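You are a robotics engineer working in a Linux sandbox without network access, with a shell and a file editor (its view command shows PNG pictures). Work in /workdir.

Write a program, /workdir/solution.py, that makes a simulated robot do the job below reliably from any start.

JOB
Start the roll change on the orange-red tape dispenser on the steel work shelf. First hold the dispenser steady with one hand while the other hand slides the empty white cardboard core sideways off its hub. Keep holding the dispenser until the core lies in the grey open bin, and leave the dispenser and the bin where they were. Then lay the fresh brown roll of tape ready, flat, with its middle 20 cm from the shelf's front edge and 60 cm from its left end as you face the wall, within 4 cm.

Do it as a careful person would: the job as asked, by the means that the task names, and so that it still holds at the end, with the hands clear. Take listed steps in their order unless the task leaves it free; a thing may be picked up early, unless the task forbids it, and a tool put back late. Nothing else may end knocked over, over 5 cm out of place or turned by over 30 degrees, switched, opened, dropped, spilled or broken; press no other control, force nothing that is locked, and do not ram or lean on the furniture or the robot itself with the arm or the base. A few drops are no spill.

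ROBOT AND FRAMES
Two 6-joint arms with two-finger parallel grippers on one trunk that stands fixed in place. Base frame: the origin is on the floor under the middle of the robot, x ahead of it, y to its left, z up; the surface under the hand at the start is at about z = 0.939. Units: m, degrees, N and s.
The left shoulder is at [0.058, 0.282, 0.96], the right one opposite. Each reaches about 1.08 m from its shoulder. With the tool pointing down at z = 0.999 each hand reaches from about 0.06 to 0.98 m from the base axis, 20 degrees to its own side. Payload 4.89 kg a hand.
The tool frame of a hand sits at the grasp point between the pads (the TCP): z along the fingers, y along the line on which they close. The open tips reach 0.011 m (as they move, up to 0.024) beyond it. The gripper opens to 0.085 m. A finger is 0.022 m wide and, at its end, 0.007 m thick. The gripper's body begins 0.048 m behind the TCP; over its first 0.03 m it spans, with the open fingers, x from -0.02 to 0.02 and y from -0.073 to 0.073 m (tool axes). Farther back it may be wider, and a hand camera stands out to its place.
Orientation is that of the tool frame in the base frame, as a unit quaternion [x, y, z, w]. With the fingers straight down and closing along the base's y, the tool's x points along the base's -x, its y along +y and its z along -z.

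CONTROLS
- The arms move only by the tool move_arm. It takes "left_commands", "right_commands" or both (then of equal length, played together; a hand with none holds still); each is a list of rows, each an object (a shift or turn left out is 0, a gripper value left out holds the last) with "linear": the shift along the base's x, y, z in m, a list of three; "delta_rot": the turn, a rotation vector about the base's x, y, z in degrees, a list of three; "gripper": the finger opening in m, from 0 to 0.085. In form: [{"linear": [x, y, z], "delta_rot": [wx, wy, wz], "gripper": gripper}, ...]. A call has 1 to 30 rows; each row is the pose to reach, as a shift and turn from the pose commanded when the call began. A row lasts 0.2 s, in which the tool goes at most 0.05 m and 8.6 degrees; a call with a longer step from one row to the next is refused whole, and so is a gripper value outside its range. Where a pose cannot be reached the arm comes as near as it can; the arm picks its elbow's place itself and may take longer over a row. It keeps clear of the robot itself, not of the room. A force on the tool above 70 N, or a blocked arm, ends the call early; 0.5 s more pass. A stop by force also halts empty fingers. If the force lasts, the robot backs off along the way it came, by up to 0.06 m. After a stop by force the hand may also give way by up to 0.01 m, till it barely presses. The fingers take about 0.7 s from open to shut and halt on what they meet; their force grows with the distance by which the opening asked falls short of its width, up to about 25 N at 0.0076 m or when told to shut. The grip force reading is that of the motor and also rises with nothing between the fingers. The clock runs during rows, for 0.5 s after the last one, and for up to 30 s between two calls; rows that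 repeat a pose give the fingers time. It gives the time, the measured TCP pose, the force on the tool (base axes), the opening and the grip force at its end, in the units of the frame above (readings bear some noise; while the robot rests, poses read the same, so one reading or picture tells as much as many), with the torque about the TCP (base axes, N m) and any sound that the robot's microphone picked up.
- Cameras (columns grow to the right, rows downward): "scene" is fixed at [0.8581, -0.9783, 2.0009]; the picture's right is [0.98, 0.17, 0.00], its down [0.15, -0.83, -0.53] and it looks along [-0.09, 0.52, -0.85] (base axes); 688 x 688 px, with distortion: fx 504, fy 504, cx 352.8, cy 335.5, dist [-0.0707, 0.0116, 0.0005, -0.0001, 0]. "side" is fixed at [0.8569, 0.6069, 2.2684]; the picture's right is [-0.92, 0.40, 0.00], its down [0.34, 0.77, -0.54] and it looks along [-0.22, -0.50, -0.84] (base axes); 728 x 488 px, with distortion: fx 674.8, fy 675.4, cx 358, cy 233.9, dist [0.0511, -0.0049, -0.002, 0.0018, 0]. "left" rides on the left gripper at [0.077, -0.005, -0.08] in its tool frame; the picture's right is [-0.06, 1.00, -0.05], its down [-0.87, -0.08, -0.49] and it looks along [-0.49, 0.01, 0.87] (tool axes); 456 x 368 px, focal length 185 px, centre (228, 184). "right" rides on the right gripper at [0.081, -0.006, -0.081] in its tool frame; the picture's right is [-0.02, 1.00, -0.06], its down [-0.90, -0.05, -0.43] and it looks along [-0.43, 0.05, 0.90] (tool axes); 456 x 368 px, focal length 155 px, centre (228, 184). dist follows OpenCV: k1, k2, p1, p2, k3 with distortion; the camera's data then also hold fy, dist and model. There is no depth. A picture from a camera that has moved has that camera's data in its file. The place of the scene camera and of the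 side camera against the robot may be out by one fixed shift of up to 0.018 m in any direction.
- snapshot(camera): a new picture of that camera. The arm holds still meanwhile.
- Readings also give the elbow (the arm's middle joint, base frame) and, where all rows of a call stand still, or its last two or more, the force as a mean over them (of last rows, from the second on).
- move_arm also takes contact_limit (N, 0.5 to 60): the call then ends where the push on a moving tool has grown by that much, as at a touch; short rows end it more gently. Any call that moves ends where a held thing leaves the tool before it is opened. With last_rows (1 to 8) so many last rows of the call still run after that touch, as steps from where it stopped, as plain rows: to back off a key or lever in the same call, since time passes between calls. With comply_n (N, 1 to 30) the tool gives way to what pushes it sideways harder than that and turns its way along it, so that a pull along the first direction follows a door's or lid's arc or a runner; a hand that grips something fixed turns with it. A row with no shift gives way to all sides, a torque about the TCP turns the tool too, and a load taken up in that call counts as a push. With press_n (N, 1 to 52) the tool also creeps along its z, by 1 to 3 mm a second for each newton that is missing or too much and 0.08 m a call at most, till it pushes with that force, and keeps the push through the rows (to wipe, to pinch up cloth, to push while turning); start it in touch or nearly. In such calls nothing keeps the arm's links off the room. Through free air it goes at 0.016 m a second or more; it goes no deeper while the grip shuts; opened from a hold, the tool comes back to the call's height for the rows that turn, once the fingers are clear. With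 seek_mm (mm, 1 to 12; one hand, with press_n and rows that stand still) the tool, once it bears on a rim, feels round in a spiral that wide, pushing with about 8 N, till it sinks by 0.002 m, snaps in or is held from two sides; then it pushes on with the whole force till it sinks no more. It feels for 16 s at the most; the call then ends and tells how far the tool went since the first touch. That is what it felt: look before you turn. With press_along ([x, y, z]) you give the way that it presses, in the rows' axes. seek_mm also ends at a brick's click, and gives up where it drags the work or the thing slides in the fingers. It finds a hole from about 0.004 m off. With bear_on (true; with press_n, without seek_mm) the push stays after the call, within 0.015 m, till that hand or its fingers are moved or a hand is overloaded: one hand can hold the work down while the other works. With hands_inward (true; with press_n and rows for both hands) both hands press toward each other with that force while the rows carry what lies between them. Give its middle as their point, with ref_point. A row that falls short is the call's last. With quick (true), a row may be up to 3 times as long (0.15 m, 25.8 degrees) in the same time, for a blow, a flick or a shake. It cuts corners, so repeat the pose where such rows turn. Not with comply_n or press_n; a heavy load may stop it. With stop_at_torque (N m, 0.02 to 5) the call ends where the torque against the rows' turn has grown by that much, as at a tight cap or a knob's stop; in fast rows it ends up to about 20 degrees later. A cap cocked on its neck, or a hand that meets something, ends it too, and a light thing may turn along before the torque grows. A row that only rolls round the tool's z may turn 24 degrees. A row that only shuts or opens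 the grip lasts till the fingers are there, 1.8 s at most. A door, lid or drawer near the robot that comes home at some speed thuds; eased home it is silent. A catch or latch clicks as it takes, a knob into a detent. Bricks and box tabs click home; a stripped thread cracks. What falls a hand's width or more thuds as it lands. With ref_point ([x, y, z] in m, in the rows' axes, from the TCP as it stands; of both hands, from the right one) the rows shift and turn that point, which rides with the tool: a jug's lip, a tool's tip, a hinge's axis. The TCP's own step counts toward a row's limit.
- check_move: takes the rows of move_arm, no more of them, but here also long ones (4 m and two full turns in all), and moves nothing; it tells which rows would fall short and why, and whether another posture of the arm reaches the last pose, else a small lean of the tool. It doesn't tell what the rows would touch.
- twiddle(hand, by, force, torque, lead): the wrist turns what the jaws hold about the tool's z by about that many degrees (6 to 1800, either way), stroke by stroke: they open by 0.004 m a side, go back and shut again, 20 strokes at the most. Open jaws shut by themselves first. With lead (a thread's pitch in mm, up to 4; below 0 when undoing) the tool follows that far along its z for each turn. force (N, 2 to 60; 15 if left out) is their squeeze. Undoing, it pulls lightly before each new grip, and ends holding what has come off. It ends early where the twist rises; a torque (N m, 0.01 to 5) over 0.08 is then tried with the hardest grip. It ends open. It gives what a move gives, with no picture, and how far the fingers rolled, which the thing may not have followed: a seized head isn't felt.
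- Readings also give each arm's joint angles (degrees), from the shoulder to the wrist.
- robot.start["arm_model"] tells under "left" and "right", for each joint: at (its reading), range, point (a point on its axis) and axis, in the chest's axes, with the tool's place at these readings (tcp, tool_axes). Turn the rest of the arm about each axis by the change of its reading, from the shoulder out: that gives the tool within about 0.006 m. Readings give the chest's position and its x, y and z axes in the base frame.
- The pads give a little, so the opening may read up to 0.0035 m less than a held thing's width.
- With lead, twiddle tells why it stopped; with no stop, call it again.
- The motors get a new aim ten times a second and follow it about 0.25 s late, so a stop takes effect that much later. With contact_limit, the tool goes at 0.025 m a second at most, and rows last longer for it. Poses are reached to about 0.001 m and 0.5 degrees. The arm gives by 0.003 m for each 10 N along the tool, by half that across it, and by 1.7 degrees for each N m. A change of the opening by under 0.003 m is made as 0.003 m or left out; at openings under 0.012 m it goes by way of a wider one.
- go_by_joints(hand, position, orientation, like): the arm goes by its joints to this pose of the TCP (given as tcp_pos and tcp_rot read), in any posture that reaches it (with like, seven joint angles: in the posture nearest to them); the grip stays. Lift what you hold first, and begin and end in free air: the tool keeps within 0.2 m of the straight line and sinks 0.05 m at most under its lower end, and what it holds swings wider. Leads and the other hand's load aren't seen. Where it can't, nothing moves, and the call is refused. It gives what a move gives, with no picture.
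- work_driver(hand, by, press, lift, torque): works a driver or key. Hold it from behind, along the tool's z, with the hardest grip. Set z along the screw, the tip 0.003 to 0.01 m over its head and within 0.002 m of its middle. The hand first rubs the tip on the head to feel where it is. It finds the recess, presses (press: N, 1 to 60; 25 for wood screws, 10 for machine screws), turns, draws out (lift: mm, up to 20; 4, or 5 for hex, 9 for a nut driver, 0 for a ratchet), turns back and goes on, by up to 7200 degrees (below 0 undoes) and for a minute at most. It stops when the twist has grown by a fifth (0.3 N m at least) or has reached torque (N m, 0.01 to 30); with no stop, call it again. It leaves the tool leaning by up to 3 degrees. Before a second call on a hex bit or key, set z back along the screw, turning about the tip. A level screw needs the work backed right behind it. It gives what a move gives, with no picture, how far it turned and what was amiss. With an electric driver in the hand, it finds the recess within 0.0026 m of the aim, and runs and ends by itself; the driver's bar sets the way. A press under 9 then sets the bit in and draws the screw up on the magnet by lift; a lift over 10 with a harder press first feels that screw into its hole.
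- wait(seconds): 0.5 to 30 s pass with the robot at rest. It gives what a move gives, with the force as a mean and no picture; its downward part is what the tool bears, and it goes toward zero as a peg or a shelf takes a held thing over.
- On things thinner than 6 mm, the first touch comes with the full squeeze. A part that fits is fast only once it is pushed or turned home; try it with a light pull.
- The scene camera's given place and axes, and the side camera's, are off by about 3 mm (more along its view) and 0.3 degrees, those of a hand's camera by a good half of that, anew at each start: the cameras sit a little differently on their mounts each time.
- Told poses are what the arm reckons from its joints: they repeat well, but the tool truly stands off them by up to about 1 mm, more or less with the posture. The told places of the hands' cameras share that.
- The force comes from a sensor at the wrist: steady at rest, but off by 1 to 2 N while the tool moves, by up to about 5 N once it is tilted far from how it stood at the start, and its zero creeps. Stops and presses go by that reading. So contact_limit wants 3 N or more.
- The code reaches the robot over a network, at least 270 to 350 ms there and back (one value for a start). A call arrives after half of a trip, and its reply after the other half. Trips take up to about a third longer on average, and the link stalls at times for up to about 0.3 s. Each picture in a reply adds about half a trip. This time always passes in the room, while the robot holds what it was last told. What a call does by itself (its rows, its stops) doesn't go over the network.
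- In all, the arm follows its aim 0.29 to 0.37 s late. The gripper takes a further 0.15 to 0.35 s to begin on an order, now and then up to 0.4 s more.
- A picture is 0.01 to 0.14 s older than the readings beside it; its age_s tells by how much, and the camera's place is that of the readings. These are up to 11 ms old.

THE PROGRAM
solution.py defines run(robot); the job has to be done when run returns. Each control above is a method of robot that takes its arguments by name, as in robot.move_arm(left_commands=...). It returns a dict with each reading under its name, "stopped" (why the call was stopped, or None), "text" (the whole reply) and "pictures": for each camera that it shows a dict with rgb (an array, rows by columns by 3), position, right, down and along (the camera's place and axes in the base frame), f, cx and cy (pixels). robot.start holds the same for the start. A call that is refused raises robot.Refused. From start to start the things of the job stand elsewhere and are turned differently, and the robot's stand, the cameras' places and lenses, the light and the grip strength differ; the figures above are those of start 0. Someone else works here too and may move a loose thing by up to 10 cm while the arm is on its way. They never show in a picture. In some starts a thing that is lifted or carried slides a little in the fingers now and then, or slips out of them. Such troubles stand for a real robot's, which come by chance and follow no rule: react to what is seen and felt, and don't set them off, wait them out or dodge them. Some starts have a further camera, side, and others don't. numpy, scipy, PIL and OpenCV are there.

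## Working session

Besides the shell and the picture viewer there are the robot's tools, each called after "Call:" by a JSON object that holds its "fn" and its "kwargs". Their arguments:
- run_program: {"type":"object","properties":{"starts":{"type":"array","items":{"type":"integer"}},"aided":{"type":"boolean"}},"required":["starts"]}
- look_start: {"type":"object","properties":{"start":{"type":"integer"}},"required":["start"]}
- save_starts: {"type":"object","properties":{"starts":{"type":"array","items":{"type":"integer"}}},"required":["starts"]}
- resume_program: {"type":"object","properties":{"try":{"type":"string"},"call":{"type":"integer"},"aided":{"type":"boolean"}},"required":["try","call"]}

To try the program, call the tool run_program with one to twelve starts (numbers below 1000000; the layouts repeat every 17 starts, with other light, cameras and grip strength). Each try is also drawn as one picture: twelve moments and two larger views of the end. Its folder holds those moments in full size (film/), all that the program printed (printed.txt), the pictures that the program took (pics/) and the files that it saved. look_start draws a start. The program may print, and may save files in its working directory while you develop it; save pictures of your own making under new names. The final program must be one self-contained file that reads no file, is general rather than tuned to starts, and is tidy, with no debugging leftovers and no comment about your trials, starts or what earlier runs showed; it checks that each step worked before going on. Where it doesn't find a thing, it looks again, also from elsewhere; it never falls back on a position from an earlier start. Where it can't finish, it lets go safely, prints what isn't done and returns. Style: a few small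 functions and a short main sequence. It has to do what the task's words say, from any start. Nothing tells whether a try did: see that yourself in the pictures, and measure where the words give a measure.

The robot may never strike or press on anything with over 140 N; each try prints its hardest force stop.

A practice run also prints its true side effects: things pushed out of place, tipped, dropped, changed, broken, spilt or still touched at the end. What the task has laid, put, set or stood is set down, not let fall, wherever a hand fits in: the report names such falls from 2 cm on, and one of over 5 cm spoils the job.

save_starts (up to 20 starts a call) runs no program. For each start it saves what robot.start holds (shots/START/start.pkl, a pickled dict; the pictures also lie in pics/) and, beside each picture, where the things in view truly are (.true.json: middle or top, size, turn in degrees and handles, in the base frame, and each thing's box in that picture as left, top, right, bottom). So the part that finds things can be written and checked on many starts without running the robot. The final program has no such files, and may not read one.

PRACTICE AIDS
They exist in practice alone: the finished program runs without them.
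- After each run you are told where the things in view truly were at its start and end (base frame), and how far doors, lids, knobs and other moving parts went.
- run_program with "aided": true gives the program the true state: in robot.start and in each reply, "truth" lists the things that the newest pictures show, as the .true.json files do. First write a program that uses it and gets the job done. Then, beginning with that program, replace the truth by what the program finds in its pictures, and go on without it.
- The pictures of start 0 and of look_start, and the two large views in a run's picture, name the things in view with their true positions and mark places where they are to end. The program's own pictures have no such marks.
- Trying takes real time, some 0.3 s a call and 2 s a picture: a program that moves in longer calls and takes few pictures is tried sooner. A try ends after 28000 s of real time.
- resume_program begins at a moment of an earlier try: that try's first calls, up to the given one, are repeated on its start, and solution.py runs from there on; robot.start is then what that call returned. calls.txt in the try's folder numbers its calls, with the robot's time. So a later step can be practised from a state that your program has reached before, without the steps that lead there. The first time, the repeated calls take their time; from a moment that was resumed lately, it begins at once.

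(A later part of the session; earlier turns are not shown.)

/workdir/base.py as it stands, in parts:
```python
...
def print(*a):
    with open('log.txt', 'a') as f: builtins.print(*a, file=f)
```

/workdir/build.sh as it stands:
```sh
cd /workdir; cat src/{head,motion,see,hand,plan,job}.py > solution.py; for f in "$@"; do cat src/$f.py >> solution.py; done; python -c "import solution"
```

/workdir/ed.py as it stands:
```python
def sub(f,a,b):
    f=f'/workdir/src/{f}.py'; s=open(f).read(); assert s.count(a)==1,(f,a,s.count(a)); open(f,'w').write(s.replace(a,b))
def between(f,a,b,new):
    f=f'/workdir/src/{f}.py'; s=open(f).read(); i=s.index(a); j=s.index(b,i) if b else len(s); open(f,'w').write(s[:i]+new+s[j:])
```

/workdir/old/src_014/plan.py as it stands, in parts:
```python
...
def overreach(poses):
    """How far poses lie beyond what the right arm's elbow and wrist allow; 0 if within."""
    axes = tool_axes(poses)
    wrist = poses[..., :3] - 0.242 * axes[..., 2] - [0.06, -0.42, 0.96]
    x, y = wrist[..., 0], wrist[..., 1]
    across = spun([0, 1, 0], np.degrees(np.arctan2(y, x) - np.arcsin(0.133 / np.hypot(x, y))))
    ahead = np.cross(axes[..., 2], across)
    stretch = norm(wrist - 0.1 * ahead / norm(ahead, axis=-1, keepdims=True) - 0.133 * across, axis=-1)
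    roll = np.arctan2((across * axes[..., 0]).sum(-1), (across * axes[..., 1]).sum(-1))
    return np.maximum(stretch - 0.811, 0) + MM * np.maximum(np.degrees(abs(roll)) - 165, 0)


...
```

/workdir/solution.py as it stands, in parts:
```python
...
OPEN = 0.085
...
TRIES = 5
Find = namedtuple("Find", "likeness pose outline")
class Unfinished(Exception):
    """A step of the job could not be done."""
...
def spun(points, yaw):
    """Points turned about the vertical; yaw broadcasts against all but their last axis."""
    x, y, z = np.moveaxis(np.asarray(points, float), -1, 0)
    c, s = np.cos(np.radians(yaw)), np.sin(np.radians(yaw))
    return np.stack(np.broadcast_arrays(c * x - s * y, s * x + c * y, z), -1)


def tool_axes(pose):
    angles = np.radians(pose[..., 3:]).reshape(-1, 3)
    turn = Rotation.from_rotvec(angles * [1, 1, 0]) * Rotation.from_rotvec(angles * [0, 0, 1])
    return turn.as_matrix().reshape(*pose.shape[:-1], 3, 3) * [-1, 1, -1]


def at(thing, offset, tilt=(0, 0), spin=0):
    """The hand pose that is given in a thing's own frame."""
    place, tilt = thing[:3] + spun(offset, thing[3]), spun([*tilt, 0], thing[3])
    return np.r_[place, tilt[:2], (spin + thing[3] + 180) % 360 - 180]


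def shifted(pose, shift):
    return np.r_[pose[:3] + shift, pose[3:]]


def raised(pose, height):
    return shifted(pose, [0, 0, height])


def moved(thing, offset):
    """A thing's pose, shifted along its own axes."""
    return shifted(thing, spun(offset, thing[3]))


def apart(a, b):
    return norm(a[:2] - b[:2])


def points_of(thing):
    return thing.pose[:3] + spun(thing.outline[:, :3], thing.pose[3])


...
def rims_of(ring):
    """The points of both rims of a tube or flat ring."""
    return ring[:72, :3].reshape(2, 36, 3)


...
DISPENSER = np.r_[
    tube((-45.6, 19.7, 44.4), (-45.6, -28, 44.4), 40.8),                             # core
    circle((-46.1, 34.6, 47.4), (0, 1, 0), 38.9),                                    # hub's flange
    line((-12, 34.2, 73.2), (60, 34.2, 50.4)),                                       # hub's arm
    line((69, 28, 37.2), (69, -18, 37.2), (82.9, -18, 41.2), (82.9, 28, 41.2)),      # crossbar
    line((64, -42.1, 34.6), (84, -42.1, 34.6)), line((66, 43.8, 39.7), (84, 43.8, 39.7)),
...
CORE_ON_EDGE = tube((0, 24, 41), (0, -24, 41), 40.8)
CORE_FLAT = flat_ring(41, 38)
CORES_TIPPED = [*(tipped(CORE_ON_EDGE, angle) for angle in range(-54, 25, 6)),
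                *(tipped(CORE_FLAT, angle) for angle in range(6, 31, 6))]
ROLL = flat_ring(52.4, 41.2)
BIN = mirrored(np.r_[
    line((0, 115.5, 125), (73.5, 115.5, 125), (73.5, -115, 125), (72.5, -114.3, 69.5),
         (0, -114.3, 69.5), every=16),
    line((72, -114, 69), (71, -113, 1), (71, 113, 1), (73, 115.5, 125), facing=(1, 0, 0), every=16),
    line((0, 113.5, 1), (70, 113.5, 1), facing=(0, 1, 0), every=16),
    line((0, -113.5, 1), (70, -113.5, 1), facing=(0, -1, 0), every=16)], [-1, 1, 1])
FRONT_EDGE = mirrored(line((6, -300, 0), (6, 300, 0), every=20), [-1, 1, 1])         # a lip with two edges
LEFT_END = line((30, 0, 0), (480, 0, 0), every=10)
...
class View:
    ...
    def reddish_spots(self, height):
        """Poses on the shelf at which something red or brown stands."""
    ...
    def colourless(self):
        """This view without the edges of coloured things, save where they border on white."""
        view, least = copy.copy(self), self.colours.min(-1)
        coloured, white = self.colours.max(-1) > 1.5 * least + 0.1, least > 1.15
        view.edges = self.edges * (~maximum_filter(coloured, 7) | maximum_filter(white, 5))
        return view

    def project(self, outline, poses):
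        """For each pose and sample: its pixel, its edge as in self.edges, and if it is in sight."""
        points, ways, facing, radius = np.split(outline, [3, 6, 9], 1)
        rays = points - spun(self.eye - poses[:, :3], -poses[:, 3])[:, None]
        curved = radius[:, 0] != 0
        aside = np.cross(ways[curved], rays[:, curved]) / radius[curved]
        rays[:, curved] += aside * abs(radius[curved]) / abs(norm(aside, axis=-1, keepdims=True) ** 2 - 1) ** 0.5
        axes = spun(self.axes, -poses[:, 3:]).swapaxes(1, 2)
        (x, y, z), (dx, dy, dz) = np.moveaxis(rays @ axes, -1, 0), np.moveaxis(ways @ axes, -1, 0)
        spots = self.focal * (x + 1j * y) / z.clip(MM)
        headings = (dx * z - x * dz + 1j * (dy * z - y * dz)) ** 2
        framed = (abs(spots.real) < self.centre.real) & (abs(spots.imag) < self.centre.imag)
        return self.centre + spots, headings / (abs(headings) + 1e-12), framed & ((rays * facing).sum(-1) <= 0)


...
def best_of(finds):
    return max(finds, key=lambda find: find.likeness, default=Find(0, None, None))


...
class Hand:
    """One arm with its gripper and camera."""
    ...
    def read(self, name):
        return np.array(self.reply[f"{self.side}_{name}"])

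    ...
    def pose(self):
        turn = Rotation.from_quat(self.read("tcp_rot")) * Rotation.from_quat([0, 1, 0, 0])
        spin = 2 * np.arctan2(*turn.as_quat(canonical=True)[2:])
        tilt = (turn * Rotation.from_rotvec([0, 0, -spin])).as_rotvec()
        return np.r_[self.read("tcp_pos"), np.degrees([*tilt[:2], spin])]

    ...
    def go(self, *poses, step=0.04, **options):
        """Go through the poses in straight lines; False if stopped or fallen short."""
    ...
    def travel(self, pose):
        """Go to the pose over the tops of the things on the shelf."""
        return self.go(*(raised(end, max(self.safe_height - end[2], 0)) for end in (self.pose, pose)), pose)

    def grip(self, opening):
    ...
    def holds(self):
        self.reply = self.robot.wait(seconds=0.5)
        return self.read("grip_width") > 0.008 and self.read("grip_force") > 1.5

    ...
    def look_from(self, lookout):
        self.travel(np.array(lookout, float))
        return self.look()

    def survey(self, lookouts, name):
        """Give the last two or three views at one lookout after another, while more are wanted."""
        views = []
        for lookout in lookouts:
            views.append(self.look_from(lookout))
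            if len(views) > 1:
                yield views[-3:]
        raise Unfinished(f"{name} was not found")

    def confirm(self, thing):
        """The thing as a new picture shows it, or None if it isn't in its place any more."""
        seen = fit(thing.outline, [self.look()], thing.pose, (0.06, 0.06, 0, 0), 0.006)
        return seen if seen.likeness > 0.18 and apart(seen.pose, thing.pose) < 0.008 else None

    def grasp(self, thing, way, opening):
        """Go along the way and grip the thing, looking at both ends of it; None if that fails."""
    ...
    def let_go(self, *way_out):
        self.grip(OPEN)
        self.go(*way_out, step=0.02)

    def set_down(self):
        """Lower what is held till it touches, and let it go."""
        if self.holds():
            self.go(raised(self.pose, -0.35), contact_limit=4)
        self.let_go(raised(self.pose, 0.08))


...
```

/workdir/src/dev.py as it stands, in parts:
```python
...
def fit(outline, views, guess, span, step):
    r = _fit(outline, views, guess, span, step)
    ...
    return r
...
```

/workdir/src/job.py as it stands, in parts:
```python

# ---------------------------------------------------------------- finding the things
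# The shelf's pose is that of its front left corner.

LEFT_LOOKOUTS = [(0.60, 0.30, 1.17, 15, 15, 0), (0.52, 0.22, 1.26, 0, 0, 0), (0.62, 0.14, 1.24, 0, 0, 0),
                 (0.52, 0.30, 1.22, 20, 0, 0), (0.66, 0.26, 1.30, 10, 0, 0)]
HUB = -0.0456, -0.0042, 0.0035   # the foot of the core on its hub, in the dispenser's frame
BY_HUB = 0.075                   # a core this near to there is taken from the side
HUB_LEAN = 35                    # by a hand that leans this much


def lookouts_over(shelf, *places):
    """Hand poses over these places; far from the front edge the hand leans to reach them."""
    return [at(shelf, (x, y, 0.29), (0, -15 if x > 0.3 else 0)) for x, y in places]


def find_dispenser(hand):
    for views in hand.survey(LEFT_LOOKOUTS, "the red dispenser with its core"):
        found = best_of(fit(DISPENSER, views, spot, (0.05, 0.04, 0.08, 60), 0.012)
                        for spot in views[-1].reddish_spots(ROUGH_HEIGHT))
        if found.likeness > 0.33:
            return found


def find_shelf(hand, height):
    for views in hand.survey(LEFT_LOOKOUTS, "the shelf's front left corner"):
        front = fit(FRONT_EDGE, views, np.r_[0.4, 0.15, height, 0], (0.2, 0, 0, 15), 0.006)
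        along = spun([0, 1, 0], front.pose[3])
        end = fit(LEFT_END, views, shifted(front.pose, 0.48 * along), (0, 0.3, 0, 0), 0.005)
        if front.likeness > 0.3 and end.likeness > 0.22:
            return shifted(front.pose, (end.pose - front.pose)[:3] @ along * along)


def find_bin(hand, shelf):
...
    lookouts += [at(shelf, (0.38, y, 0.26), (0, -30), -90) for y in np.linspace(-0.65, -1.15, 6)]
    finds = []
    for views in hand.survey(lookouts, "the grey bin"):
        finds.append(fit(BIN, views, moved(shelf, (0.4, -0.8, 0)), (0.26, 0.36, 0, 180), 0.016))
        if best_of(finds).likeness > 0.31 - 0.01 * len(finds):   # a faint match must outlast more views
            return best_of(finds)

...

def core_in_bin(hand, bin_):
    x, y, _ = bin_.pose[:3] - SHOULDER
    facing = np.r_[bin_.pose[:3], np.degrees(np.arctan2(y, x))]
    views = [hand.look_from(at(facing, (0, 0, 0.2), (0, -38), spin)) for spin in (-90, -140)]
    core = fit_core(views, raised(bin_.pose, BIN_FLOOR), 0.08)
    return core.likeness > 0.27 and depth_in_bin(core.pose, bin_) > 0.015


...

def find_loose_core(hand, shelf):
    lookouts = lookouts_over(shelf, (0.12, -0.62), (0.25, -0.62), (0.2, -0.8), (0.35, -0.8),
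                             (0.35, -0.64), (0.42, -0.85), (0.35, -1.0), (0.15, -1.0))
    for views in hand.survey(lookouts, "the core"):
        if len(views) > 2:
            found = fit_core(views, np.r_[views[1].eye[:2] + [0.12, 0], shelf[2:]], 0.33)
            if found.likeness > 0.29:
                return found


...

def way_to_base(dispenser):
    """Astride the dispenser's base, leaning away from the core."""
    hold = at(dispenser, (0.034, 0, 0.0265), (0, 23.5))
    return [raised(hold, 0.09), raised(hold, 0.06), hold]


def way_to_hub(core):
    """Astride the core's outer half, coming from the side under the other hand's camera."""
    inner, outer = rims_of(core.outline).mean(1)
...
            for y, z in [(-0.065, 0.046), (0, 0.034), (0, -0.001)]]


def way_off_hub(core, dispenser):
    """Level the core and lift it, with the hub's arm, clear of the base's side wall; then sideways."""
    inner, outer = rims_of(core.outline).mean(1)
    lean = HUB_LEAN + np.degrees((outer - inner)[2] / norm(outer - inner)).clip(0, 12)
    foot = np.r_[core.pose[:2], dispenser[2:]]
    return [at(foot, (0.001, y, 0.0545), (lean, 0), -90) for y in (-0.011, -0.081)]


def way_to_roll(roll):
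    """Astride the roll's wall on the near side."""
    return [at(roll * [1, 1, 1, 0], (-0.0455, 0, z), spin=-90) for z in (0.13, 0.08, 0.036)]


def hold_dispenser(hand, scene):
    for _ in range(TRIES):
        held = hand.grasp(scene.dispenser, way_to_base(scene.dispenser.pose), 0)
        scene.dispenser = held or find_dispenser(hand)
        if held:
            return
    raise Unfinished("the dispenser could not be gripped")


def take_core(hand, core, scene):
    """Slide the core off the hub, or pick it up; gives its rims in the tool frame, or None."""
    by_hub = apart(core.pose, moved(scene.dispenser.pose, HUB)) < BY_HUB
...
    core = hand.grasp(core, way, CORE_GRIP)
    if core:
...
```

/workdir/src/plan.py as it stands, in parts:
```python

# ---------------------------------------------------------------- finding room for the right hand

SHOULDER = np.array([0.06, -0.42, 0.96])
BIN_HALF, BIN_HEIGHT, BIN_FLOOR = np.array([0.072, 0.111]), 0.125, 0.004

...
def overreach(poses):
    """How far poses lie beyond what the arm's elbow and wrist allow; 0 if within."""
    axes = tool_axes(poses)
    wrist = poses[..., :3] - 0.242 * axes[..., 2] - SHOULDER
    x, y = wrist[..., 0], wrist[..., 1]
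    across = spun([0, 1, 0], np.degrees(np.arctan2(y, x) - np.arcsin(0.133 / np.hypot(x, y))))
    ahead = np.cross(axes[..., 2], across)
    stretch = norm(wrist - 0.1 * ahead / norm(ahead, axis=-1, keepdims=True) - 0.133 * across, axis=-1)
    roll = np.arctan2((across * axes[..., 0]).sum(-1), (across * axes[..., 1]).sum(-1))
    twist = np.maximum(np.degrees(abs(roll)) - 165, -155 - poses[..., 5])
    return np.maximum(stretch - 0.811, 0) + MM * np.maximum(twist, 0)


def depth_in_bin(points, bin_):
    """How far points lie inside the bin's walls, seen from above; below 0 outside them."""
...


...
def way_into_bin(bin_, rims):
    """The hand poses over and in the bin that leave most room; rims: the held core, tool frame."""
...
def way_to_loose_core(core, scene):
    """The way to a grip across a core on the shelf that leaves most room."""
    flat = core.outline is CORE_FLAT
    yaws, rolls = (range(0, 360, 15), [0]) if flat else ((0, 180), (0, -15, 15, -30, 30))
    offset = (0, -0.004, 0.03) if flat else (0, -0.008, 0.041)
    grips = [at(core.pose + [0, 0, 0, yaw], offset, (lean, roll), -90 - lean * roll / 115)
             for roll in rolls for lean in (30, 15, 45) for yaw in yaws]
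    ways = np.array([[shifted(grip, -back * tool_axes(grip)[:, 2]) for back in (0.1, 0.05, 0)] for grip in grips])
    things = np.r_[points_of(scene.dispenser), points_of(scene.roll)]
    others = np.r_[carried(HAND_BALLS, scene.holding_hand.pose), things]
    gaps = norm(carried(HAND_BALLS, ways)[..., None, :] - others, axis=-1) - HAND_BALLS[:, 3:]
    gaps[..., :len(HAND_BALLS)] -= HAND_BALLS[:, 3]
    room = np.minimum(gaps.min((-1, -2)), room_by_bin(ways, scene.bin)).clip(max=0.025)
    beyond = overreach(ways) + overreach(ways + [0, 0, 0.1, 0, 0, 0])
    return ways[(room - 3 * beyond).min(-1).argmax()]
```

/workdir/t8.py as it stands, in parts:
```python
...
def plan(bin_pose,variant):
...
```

```bash
cd /workdir && python - <<'E'
from ed import *
sub('hand','def survey(self, lookouts, name):','def survey(self, lookouts):')
sub('hand','''        raise Unfinished(f"{name} was not found")
''','')
open('src/job.py','w').write('''

# ---------------------------------------------------------------- finding the things
# The shelf's pose is that of its front left corner.

LEFT_LOOKOUTS = [(0.60, 0.30, 1.17, 15, 15, 0), (0.52, 0.22, 1.26, 0, 0, 0), (0.62, 0.14, 1.24, 0, 0, 0),
                 (0.52, 0.30, 1.22, 20, 0, 0), (0.66, 0.26, 1.30, 10, 0, 0)]


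def lookouts_over(shelf, *places):
    """Hand poses over these places; far from the front edge the hand leans to reach them."""
    return [at(shelf, (x, y, 0.29), (0, -15 if x > 0.3 else 0)) for x, y in places]


def find_dispenser(hand):
    for views in hand.survey(LEFT_LOOKOUTS):
        found = best_of(fit(DISPENSER, views, spot, (0.05, 0.04, 0.08, 60), 0.012)
                        for spot in views[-1].reddish_spots(ROUGH_HEIGHT))
        if found.likeness > 0.33:
            return found
    raise Unfinished("the red dispenser with its core was not found")


def find_shelf(hand, height):
    for views in hand.survey(LEFT_LOOKOUTS):
        front = fit(FRONT_EDGE, views, np.r_[0.4, 0.15, height, 0], (0.2, 0, 0, 15), 0.006)
        along = spun([0, 1, 0], front.pose[3])
        end = fit(LEFT_END, views, shifted(front.pose, 0.48 * along), (0, 0.3, 0, 0), 0.005)
        if front.likeness > 0.3 and end.likeness > 0.22:
            return shifted(front.pose, (end.pose - front.pose)[:3] @ along * along)
    raise Unfinished("the shelf's front left corner was not found")


def find_bin(hand, shelf):
    """The bin; the fainter the best match is, the more views it has to outlast."""
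    lookouts = lookouts_over(shelf, (0.35, -0.74), (0.32, -0.98), (0.42, -0.85))
    lookouts += [at(shelf, (0.38, y, 0.26), (0, -30), -90) for y in np.linspace(-0.65, -1.15, 6)]
    finds = []
    for views in hand.survey(lookouts):
        finds.append(fit(BIN, views, moved(shelf, (0.4, -0.8, 0)), (0.26, 0.36, 0, 180), 0.016))
        if best_of(finds).likeness > 0.31 - 0.01 * len(finds):
            return best_of(finds)
    raise Unfinished("the grey bin was not found")


def find_roll(hand, shelf):
    lookouts = lookouts_over(shelf, (0.2, -0.9), (0.17, -0.72), (0.3, -0.65), (0.3, -1.0), (0.1, -1.0))
    for views in hand.survey(lookouts):
        found = best_of(fit(ROLL, views, spot, (0.04, 0.04, 0, 0), 0.005)
                        for spot in views[-1].reddish_spots(shelf[2]))
        if found.likeness > 0.4:
            return found
    raise Unfinished("the brown roll was not found lying flat")


def fit_core(views, guess, span):
    """The best match for a loose core, on its edge or flat."""
    views = [view.colourless() for view in views]
    rough = fit(CORE_ON_EDGE, views, guess, (span, span, 0, 90), 0.008)
    return best_of([fit(CORE_ON_EDGE, views, rough.pose, (0.02, 0.02, 0, 90), 0.004),
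                    fit(CORE_FLAT, views, guess, (span, span, 0, 0), 0.005)])


def core_is_in_bin(hand, bin_):
    x, y, _ = bin_.pose[:3] - SHOULDER
    facing = np.r_[bin_.pose[:3], np.degrees(np.arctan2(y, x))]
    views = [hand.look_from(at(facing, (0, 0, 0.2), (0, -38), spin)) for spin in (-90, -140)]
    core = fit_core(views, raised(bin_.pose, BIN_FLOOR), 0.08)
    return core.likeness > 0.27 and depth_in_bin(core.pose, bin_) > 0.015


def core_by_hub(hand, seat):
    """The core where it hangs on the hub or leans beside it, else None."""
    views = [hand.look_from(at(seat, (0, y, z), (HUB_LEAN, 0), -90))
             for y, z in [(-0.19, 0.15), (-0.076, 0.11)]]
    views += [view.colourless() for view in views]
    core = best_of(fit(outline, views, moved(seat, (0, -0.035, 0)), (0.01, 0.035, 0.004, 10), 0.005)
                   for outline in CORES_TIPPED)
    return core if core.likeness > 0.29 and apart(core.pose, seat) < BY_HUB else None


def core_on_shelf(hand, scene):
    """The core where it lies loose on the shelf, else None."""
    lookouts = lookouts_over(scene.shelf, (0.12, -0.62), (0.25, -0.62), (0.2, -0.8), (0.35, -0.8),
                             (0.35, -0.64), (0.42, -0.85), (0.35, -1.0), (0.15, -1.0))
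    for views in itertools.islice(hand.survey(lookouts), 1, None):
        core = fit_core(views, np.r_[views[1].eye[:2] + [0.12, 0], scene.shelf[2:]], 0.33)
        if core.likeness > 0.29 and depth_in_bin(core.pose, scene.bin) < 0:
            return core
    return None


def look_round(left, right):
    dispenser = find_dispenser(left)
    shelf = find_shelf(left, dispenser.pose[2])
    left.safe_height = right.safe_height = shelf[2] + 0.21
    return SimpleNamespace(dispenser=dispenser, shelf=shelf, bin=find_bin(right, shelf),
                           roll=find_roll(right, shelf), holding_hand=left)


# ---------------------------------------------------------------- the steps

def hold_dispenser(hand, scene):
    for _ in range(TRIES):
        held = hand.grasp(scene.dispenser, way_to_base(scene.dispenser.pose), SHUT)
        scene.dispenser = held or find_dispenser(hand)
        if held:
            return
    raise Unfinished("the dispenser could not be gripped")


def take_core(hand, core, scene):
    """Slide the core off the hub, or pick it up; gives its rims in the tool frame, or None."""
    by_hub = apart(core.pose, moved(scene.dispenser.pose, HUB)) < BY_HUB
    way = way_to_hub(core) if by_hub else way_to_loose_core(core, scene)
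    core = hand.grasp(core, way, CORE_GRIP)
    if core:
        rims = rims_of(points_of(core) - hand.pose[:3]) @ tool_axes(hand.pose)
        way_out = way_off_hub(core, scene.dispenser.pose) if by_hub else way[:1]
        if all(hand.go(pose, step=0.005, contact_limit=6) for pose in way_out):
            return np.vstack(rims)[::3]
        hand.let_go(way[0])
    return None


def lay_in_bin(hand, rims, scene):
    """Set the held core down on the bin's floor; False if it gets lost on the way."""
    unmoved = False
    for _ in range(TRIES):
        over, down = way_into_bin(scene.bin, rims)
        if hand.travel(over) and (unmoved or hand.confirm(scene.bin)) and hand.holds():
            hand.go(down + 0.06 * (down - over), contact_limit=3)
            if hand.pose[2] < down[2] + 0.02 and hand.holds():
                hand.let_go(over)
                return True
            hand.go(over, step=0.02)
        if not hand.holds():
            hand.grip(OPEN)
            return False
        before, scene.bin = scene.bin, find_bin(hand, scene.shelf)
        unmoved = apart(before.pose, scene.bin.pose) < 0.006
    raise Unfinished("the core could not be lowered into the bin")


def bin_core(hand, scene):
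    """Done when the core is seen in the bin, or was set down in it and is seen nowhere else."""
    seat = moved(scene.dispenser.pose, HUB)
    core = Find(1, seat, CORE_ON_EDGE)
    for _ in range(TRIES):
        rims = take_core(hand, core, scene)
        taken = rims is not None
        laid = taken and lay_in_bin(hand, rims, scene)
        if taken and core_is_in_bin(hand, scene.bin):
            return
        core = core_by_hub(hand, seat) or core_on_shelf(hand, scene)
        if laid and not core:
            return
        if not core:
            raise Unfinished("the core got away and was not found again")
    raise Unfinished("the core could not be taken to the bin")


def release_dispenser(hand, scene):
    hand.let_go(raised(hand.pose, 0.09))
    hand.travel(at(scene.shelf, (0.12, -0.33, 0.3)))


def lay_roll(hand, scene):
    roll, place = scene.roll, place_for_roll(scene)
    for _ in range(TRIES):
        if hand.grasp(roll, way_to_roll(roll.pose), SHUT):
            blocked = room_on_shelf(np.linspace(roll.pose, place), scene).min() < ROLL_ROOM - 0.008
            lift = BIN_HEIGHT + 0.03 if blocked else 0.02
            hand.go(raised(hand.pose, lift), raised(way_to_roll(place)[-1], lift), step=0.02)
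            hand.set_down()
        roll = find_roll(hand, scene.shelf)
        if apart(roll.pose, moved(scene.shelf, GOAL)) < 0.03:
            return
    raise Unfinished("the roll could not be brought to its place")


def run(robot):
    left, right = Hand(robot, "left"), Hand(robot, "right")
    undone = ["the core is not in the bin", "the fresh roll is not laid ready"]
    try:
        scene = look_round(left, right)
        hold_dispenser(left, scene)
        bin_core(right, scene)
        undone.pop(0)
        release_dispenser(left, scene)
        lay_roll(right, scene)
        print("Done: the core lies in the bin and the fresh roll is ready.")
    except (Unfinished, robot.Refused) as trouble:
        print(f"Not done: {' and '.join(undone)}, because {trouble}.")
        for hand in right, left:
            hand.set_down()
''')
sub('plan','finding room for the right hand','planning the ways of the hands')
sub('plan','''SHOULDER = np.array([0.06, -0.42, 0.96])
''','''SHOULDER = np.array([0.06, -0.42, 0.96])   # the point about which the right arm swings
''')
sub('plan',"beyond what the arm's elbow","beyond what the right arm's elbow")
sub('plan','''    ways = np.array([[shifted(grip, -back * tool_axes(grip)[:, 2]) for back in (0.1, 0.05, 0)] for grip in grips])''','''    ways = np.array([[shifted(grip, -back * tool_axes(grip)[:, 2]) for back in (0.1, 0.05, 0)]
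                     for grip in grips])''')
open('src/plan.py','a').write('''

def way_to_base(dispenser):
    """Astride the dispenser's base, leaning away from the core."""
    hold = at(dispenser, (0.034, 0, 0.0265), (0, 23.5))
    return [raised(hold, 0.09), raised(hold, 0.06), hold]


def way_to_hub(core):
    """Astride the core's outer half, coming from the side under the other hand's camera."""
    inner, outer = rims_of(core.outline).mean(1)
    return [at(core.pose, 0.27 * inner + 0.73 * outer + (0, y, z), (HUB_LEAN, 0), -90)
            for y, z in [(-0.065, 0.046), (0, 0.034), (0, -0.001)]]


def way_off_hub(core, dispenser):
    """Level the core and lift it, with the hub's arm, clear of the base's side wall; then sideways."""
    inner, outer = rims_of(core.outline).mean(1)
    lean = HUB_LEAN + np.degrees((outer - inner)[2] / norm(outer - inner)).clip(0, 12)
    foot = np.r_[core.pose[:2], dispenser[2:]]
    return [at(foot, (0.001, y, 0.0545), (lean, 0), -90) for y in (-0.011, -0.081)]


def way_to_roll(roll):
    """Astride the roll's wall on the near side."""
    return [at(roll * [1, 1, 1, 0], (-0.0455, 0, z), spin=-90) for z in (0.13, 0.08, 0.036)]


def room_on_shelf(places, scene):
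    """How far places lie from the bin and the dispenser."""
    to_dispenser = norm(places[..., None, :2] - points_of(scene.dispenser)[:, :2], axis=-1).min(-1)
    return np.minimum(to_dispenser, -depth_in_bin(places, scene.bin))


def place_for_roll(scene):
    """The asked place, or one within 2.5 cm of it where the roll has room."""
    places = [moved(scene.shelf, GOAL + spun([distance, 0, 0], angle))
              for distance in (0, 0.012, 0.025) for angle in range(0, 360, 30)]
    return max(places, key=lambda place: min(room_on_shelf(place, scene), ROLL_ROOM))
''')
between('head','OPEN =','TRIES','''OPEN, SHUT = 0.085, 0
CORE_GRIP = 0.078                # an opening that holds the card core without crushing it
HUB = -0.0456, -0.0042, 0.0035   # the foot of the core on its hub, in the dispenser's frame
BY_HUB = 0.075                   # a core this near to there is taken from the side
HUB_LEAN = 35                    # by a hand that leans this much
GOAL = 0.20, -0.60, 0            # the roll's place, from the shelf's front left corner
ROLL_ROOM = 0.068                # the roll's radius and a margin
ROUGH_HEIGHT = 0.94              # the shelf is looked for within 8 cm of this
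''')
s=open('src/dev.py').read().replace('find_loose_core','core_on_shelf').replace('core_in_bin','core_is_in_bin'); open('src/dev.py','w').write(s)
E
bash build.sh; wc -l solution.py; awk 'length>106{print FILENAME":"FNR": "length}' solution.py; python -m pyflakes solution.py 2>&1 | head; for f in runs/01[135-9]*/log.txt runs/02*/log.txt; do grep -h " wait \[" $f | tr -d '[],' | awk '$5>0.07&&$5<0.083&&$6>0.8{print $6, $4}' | sort -n | head -1; done | sort -n | head -6
```

```text
669 solution.py
solution.py:147: 107
solution.py:190: 113
solution.py:196: 111
solution.py:280: 108
python3.13: No module named pyflakes
3.4 25.7
3.7 24.6
4.4 29.6
5.2 43.8
5.9 21.6
5.9 54.8
```

```bash
cd /workdir && python - <<'E'
from ed import *
sub('see','every=20), [-1, 1, 1])         # a lip','every=20), [-1, 1, 1])   # a lip')
sub('see','''        rays[:, curved] += aside * abs(radius[curved]) / abs(norm(aside, axis=-1, keepdims=True) ** 2 - 1) ** 0.5
''','''        length = abs(norm(aside, axis=-1, keepdims=True) ** 2 - 1) ** 0.5
        rays[:, curved] += aside * abs(radius[curved]) / length
''')
sub('see','''        return self.centre + spots, headings / (abs(headings) + 1e-12), framed & ((rays * facing).sum(-1) <= 0)
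''','''        in_sight = framed & ((rays * facing).sum(-1) <= 0)
        return self.centre + spots, headings / (abs(headings) + 1e-12), in_sight
''')
sub('hand','''        return self.go(*(raised(end, max(self.safe_height - end[2], 0)) for end in (self.pose, pose)), pose)
''','''        over_ends = [raised(end, max(self.safe_height - end[2], 0)) for end in (self.pose, pose)]
        return self.go(*over_ends, pose)
''')
E
bash build.sh; md5sum solution.py; python -c "
import random; random.seed(5); print([17*random.randrange(100,50000)+k for k in list(range(17))*2])"
```

```text
a32e6da535772346f88b988f38dca1f2  solution.py
[695674, 286281, 828123, 401135, 770937, 826018, 728133, 592219, 34008, 520464, 279167, 724738, 59478, 176456, 127837, 415920, 524296, 276403, 425902, 607497, 115297, 641125, 279485, 16309, 816313, 243159, 456425, 313082, 204555, 435586, 179516, 81852, 156313, 690148]
```

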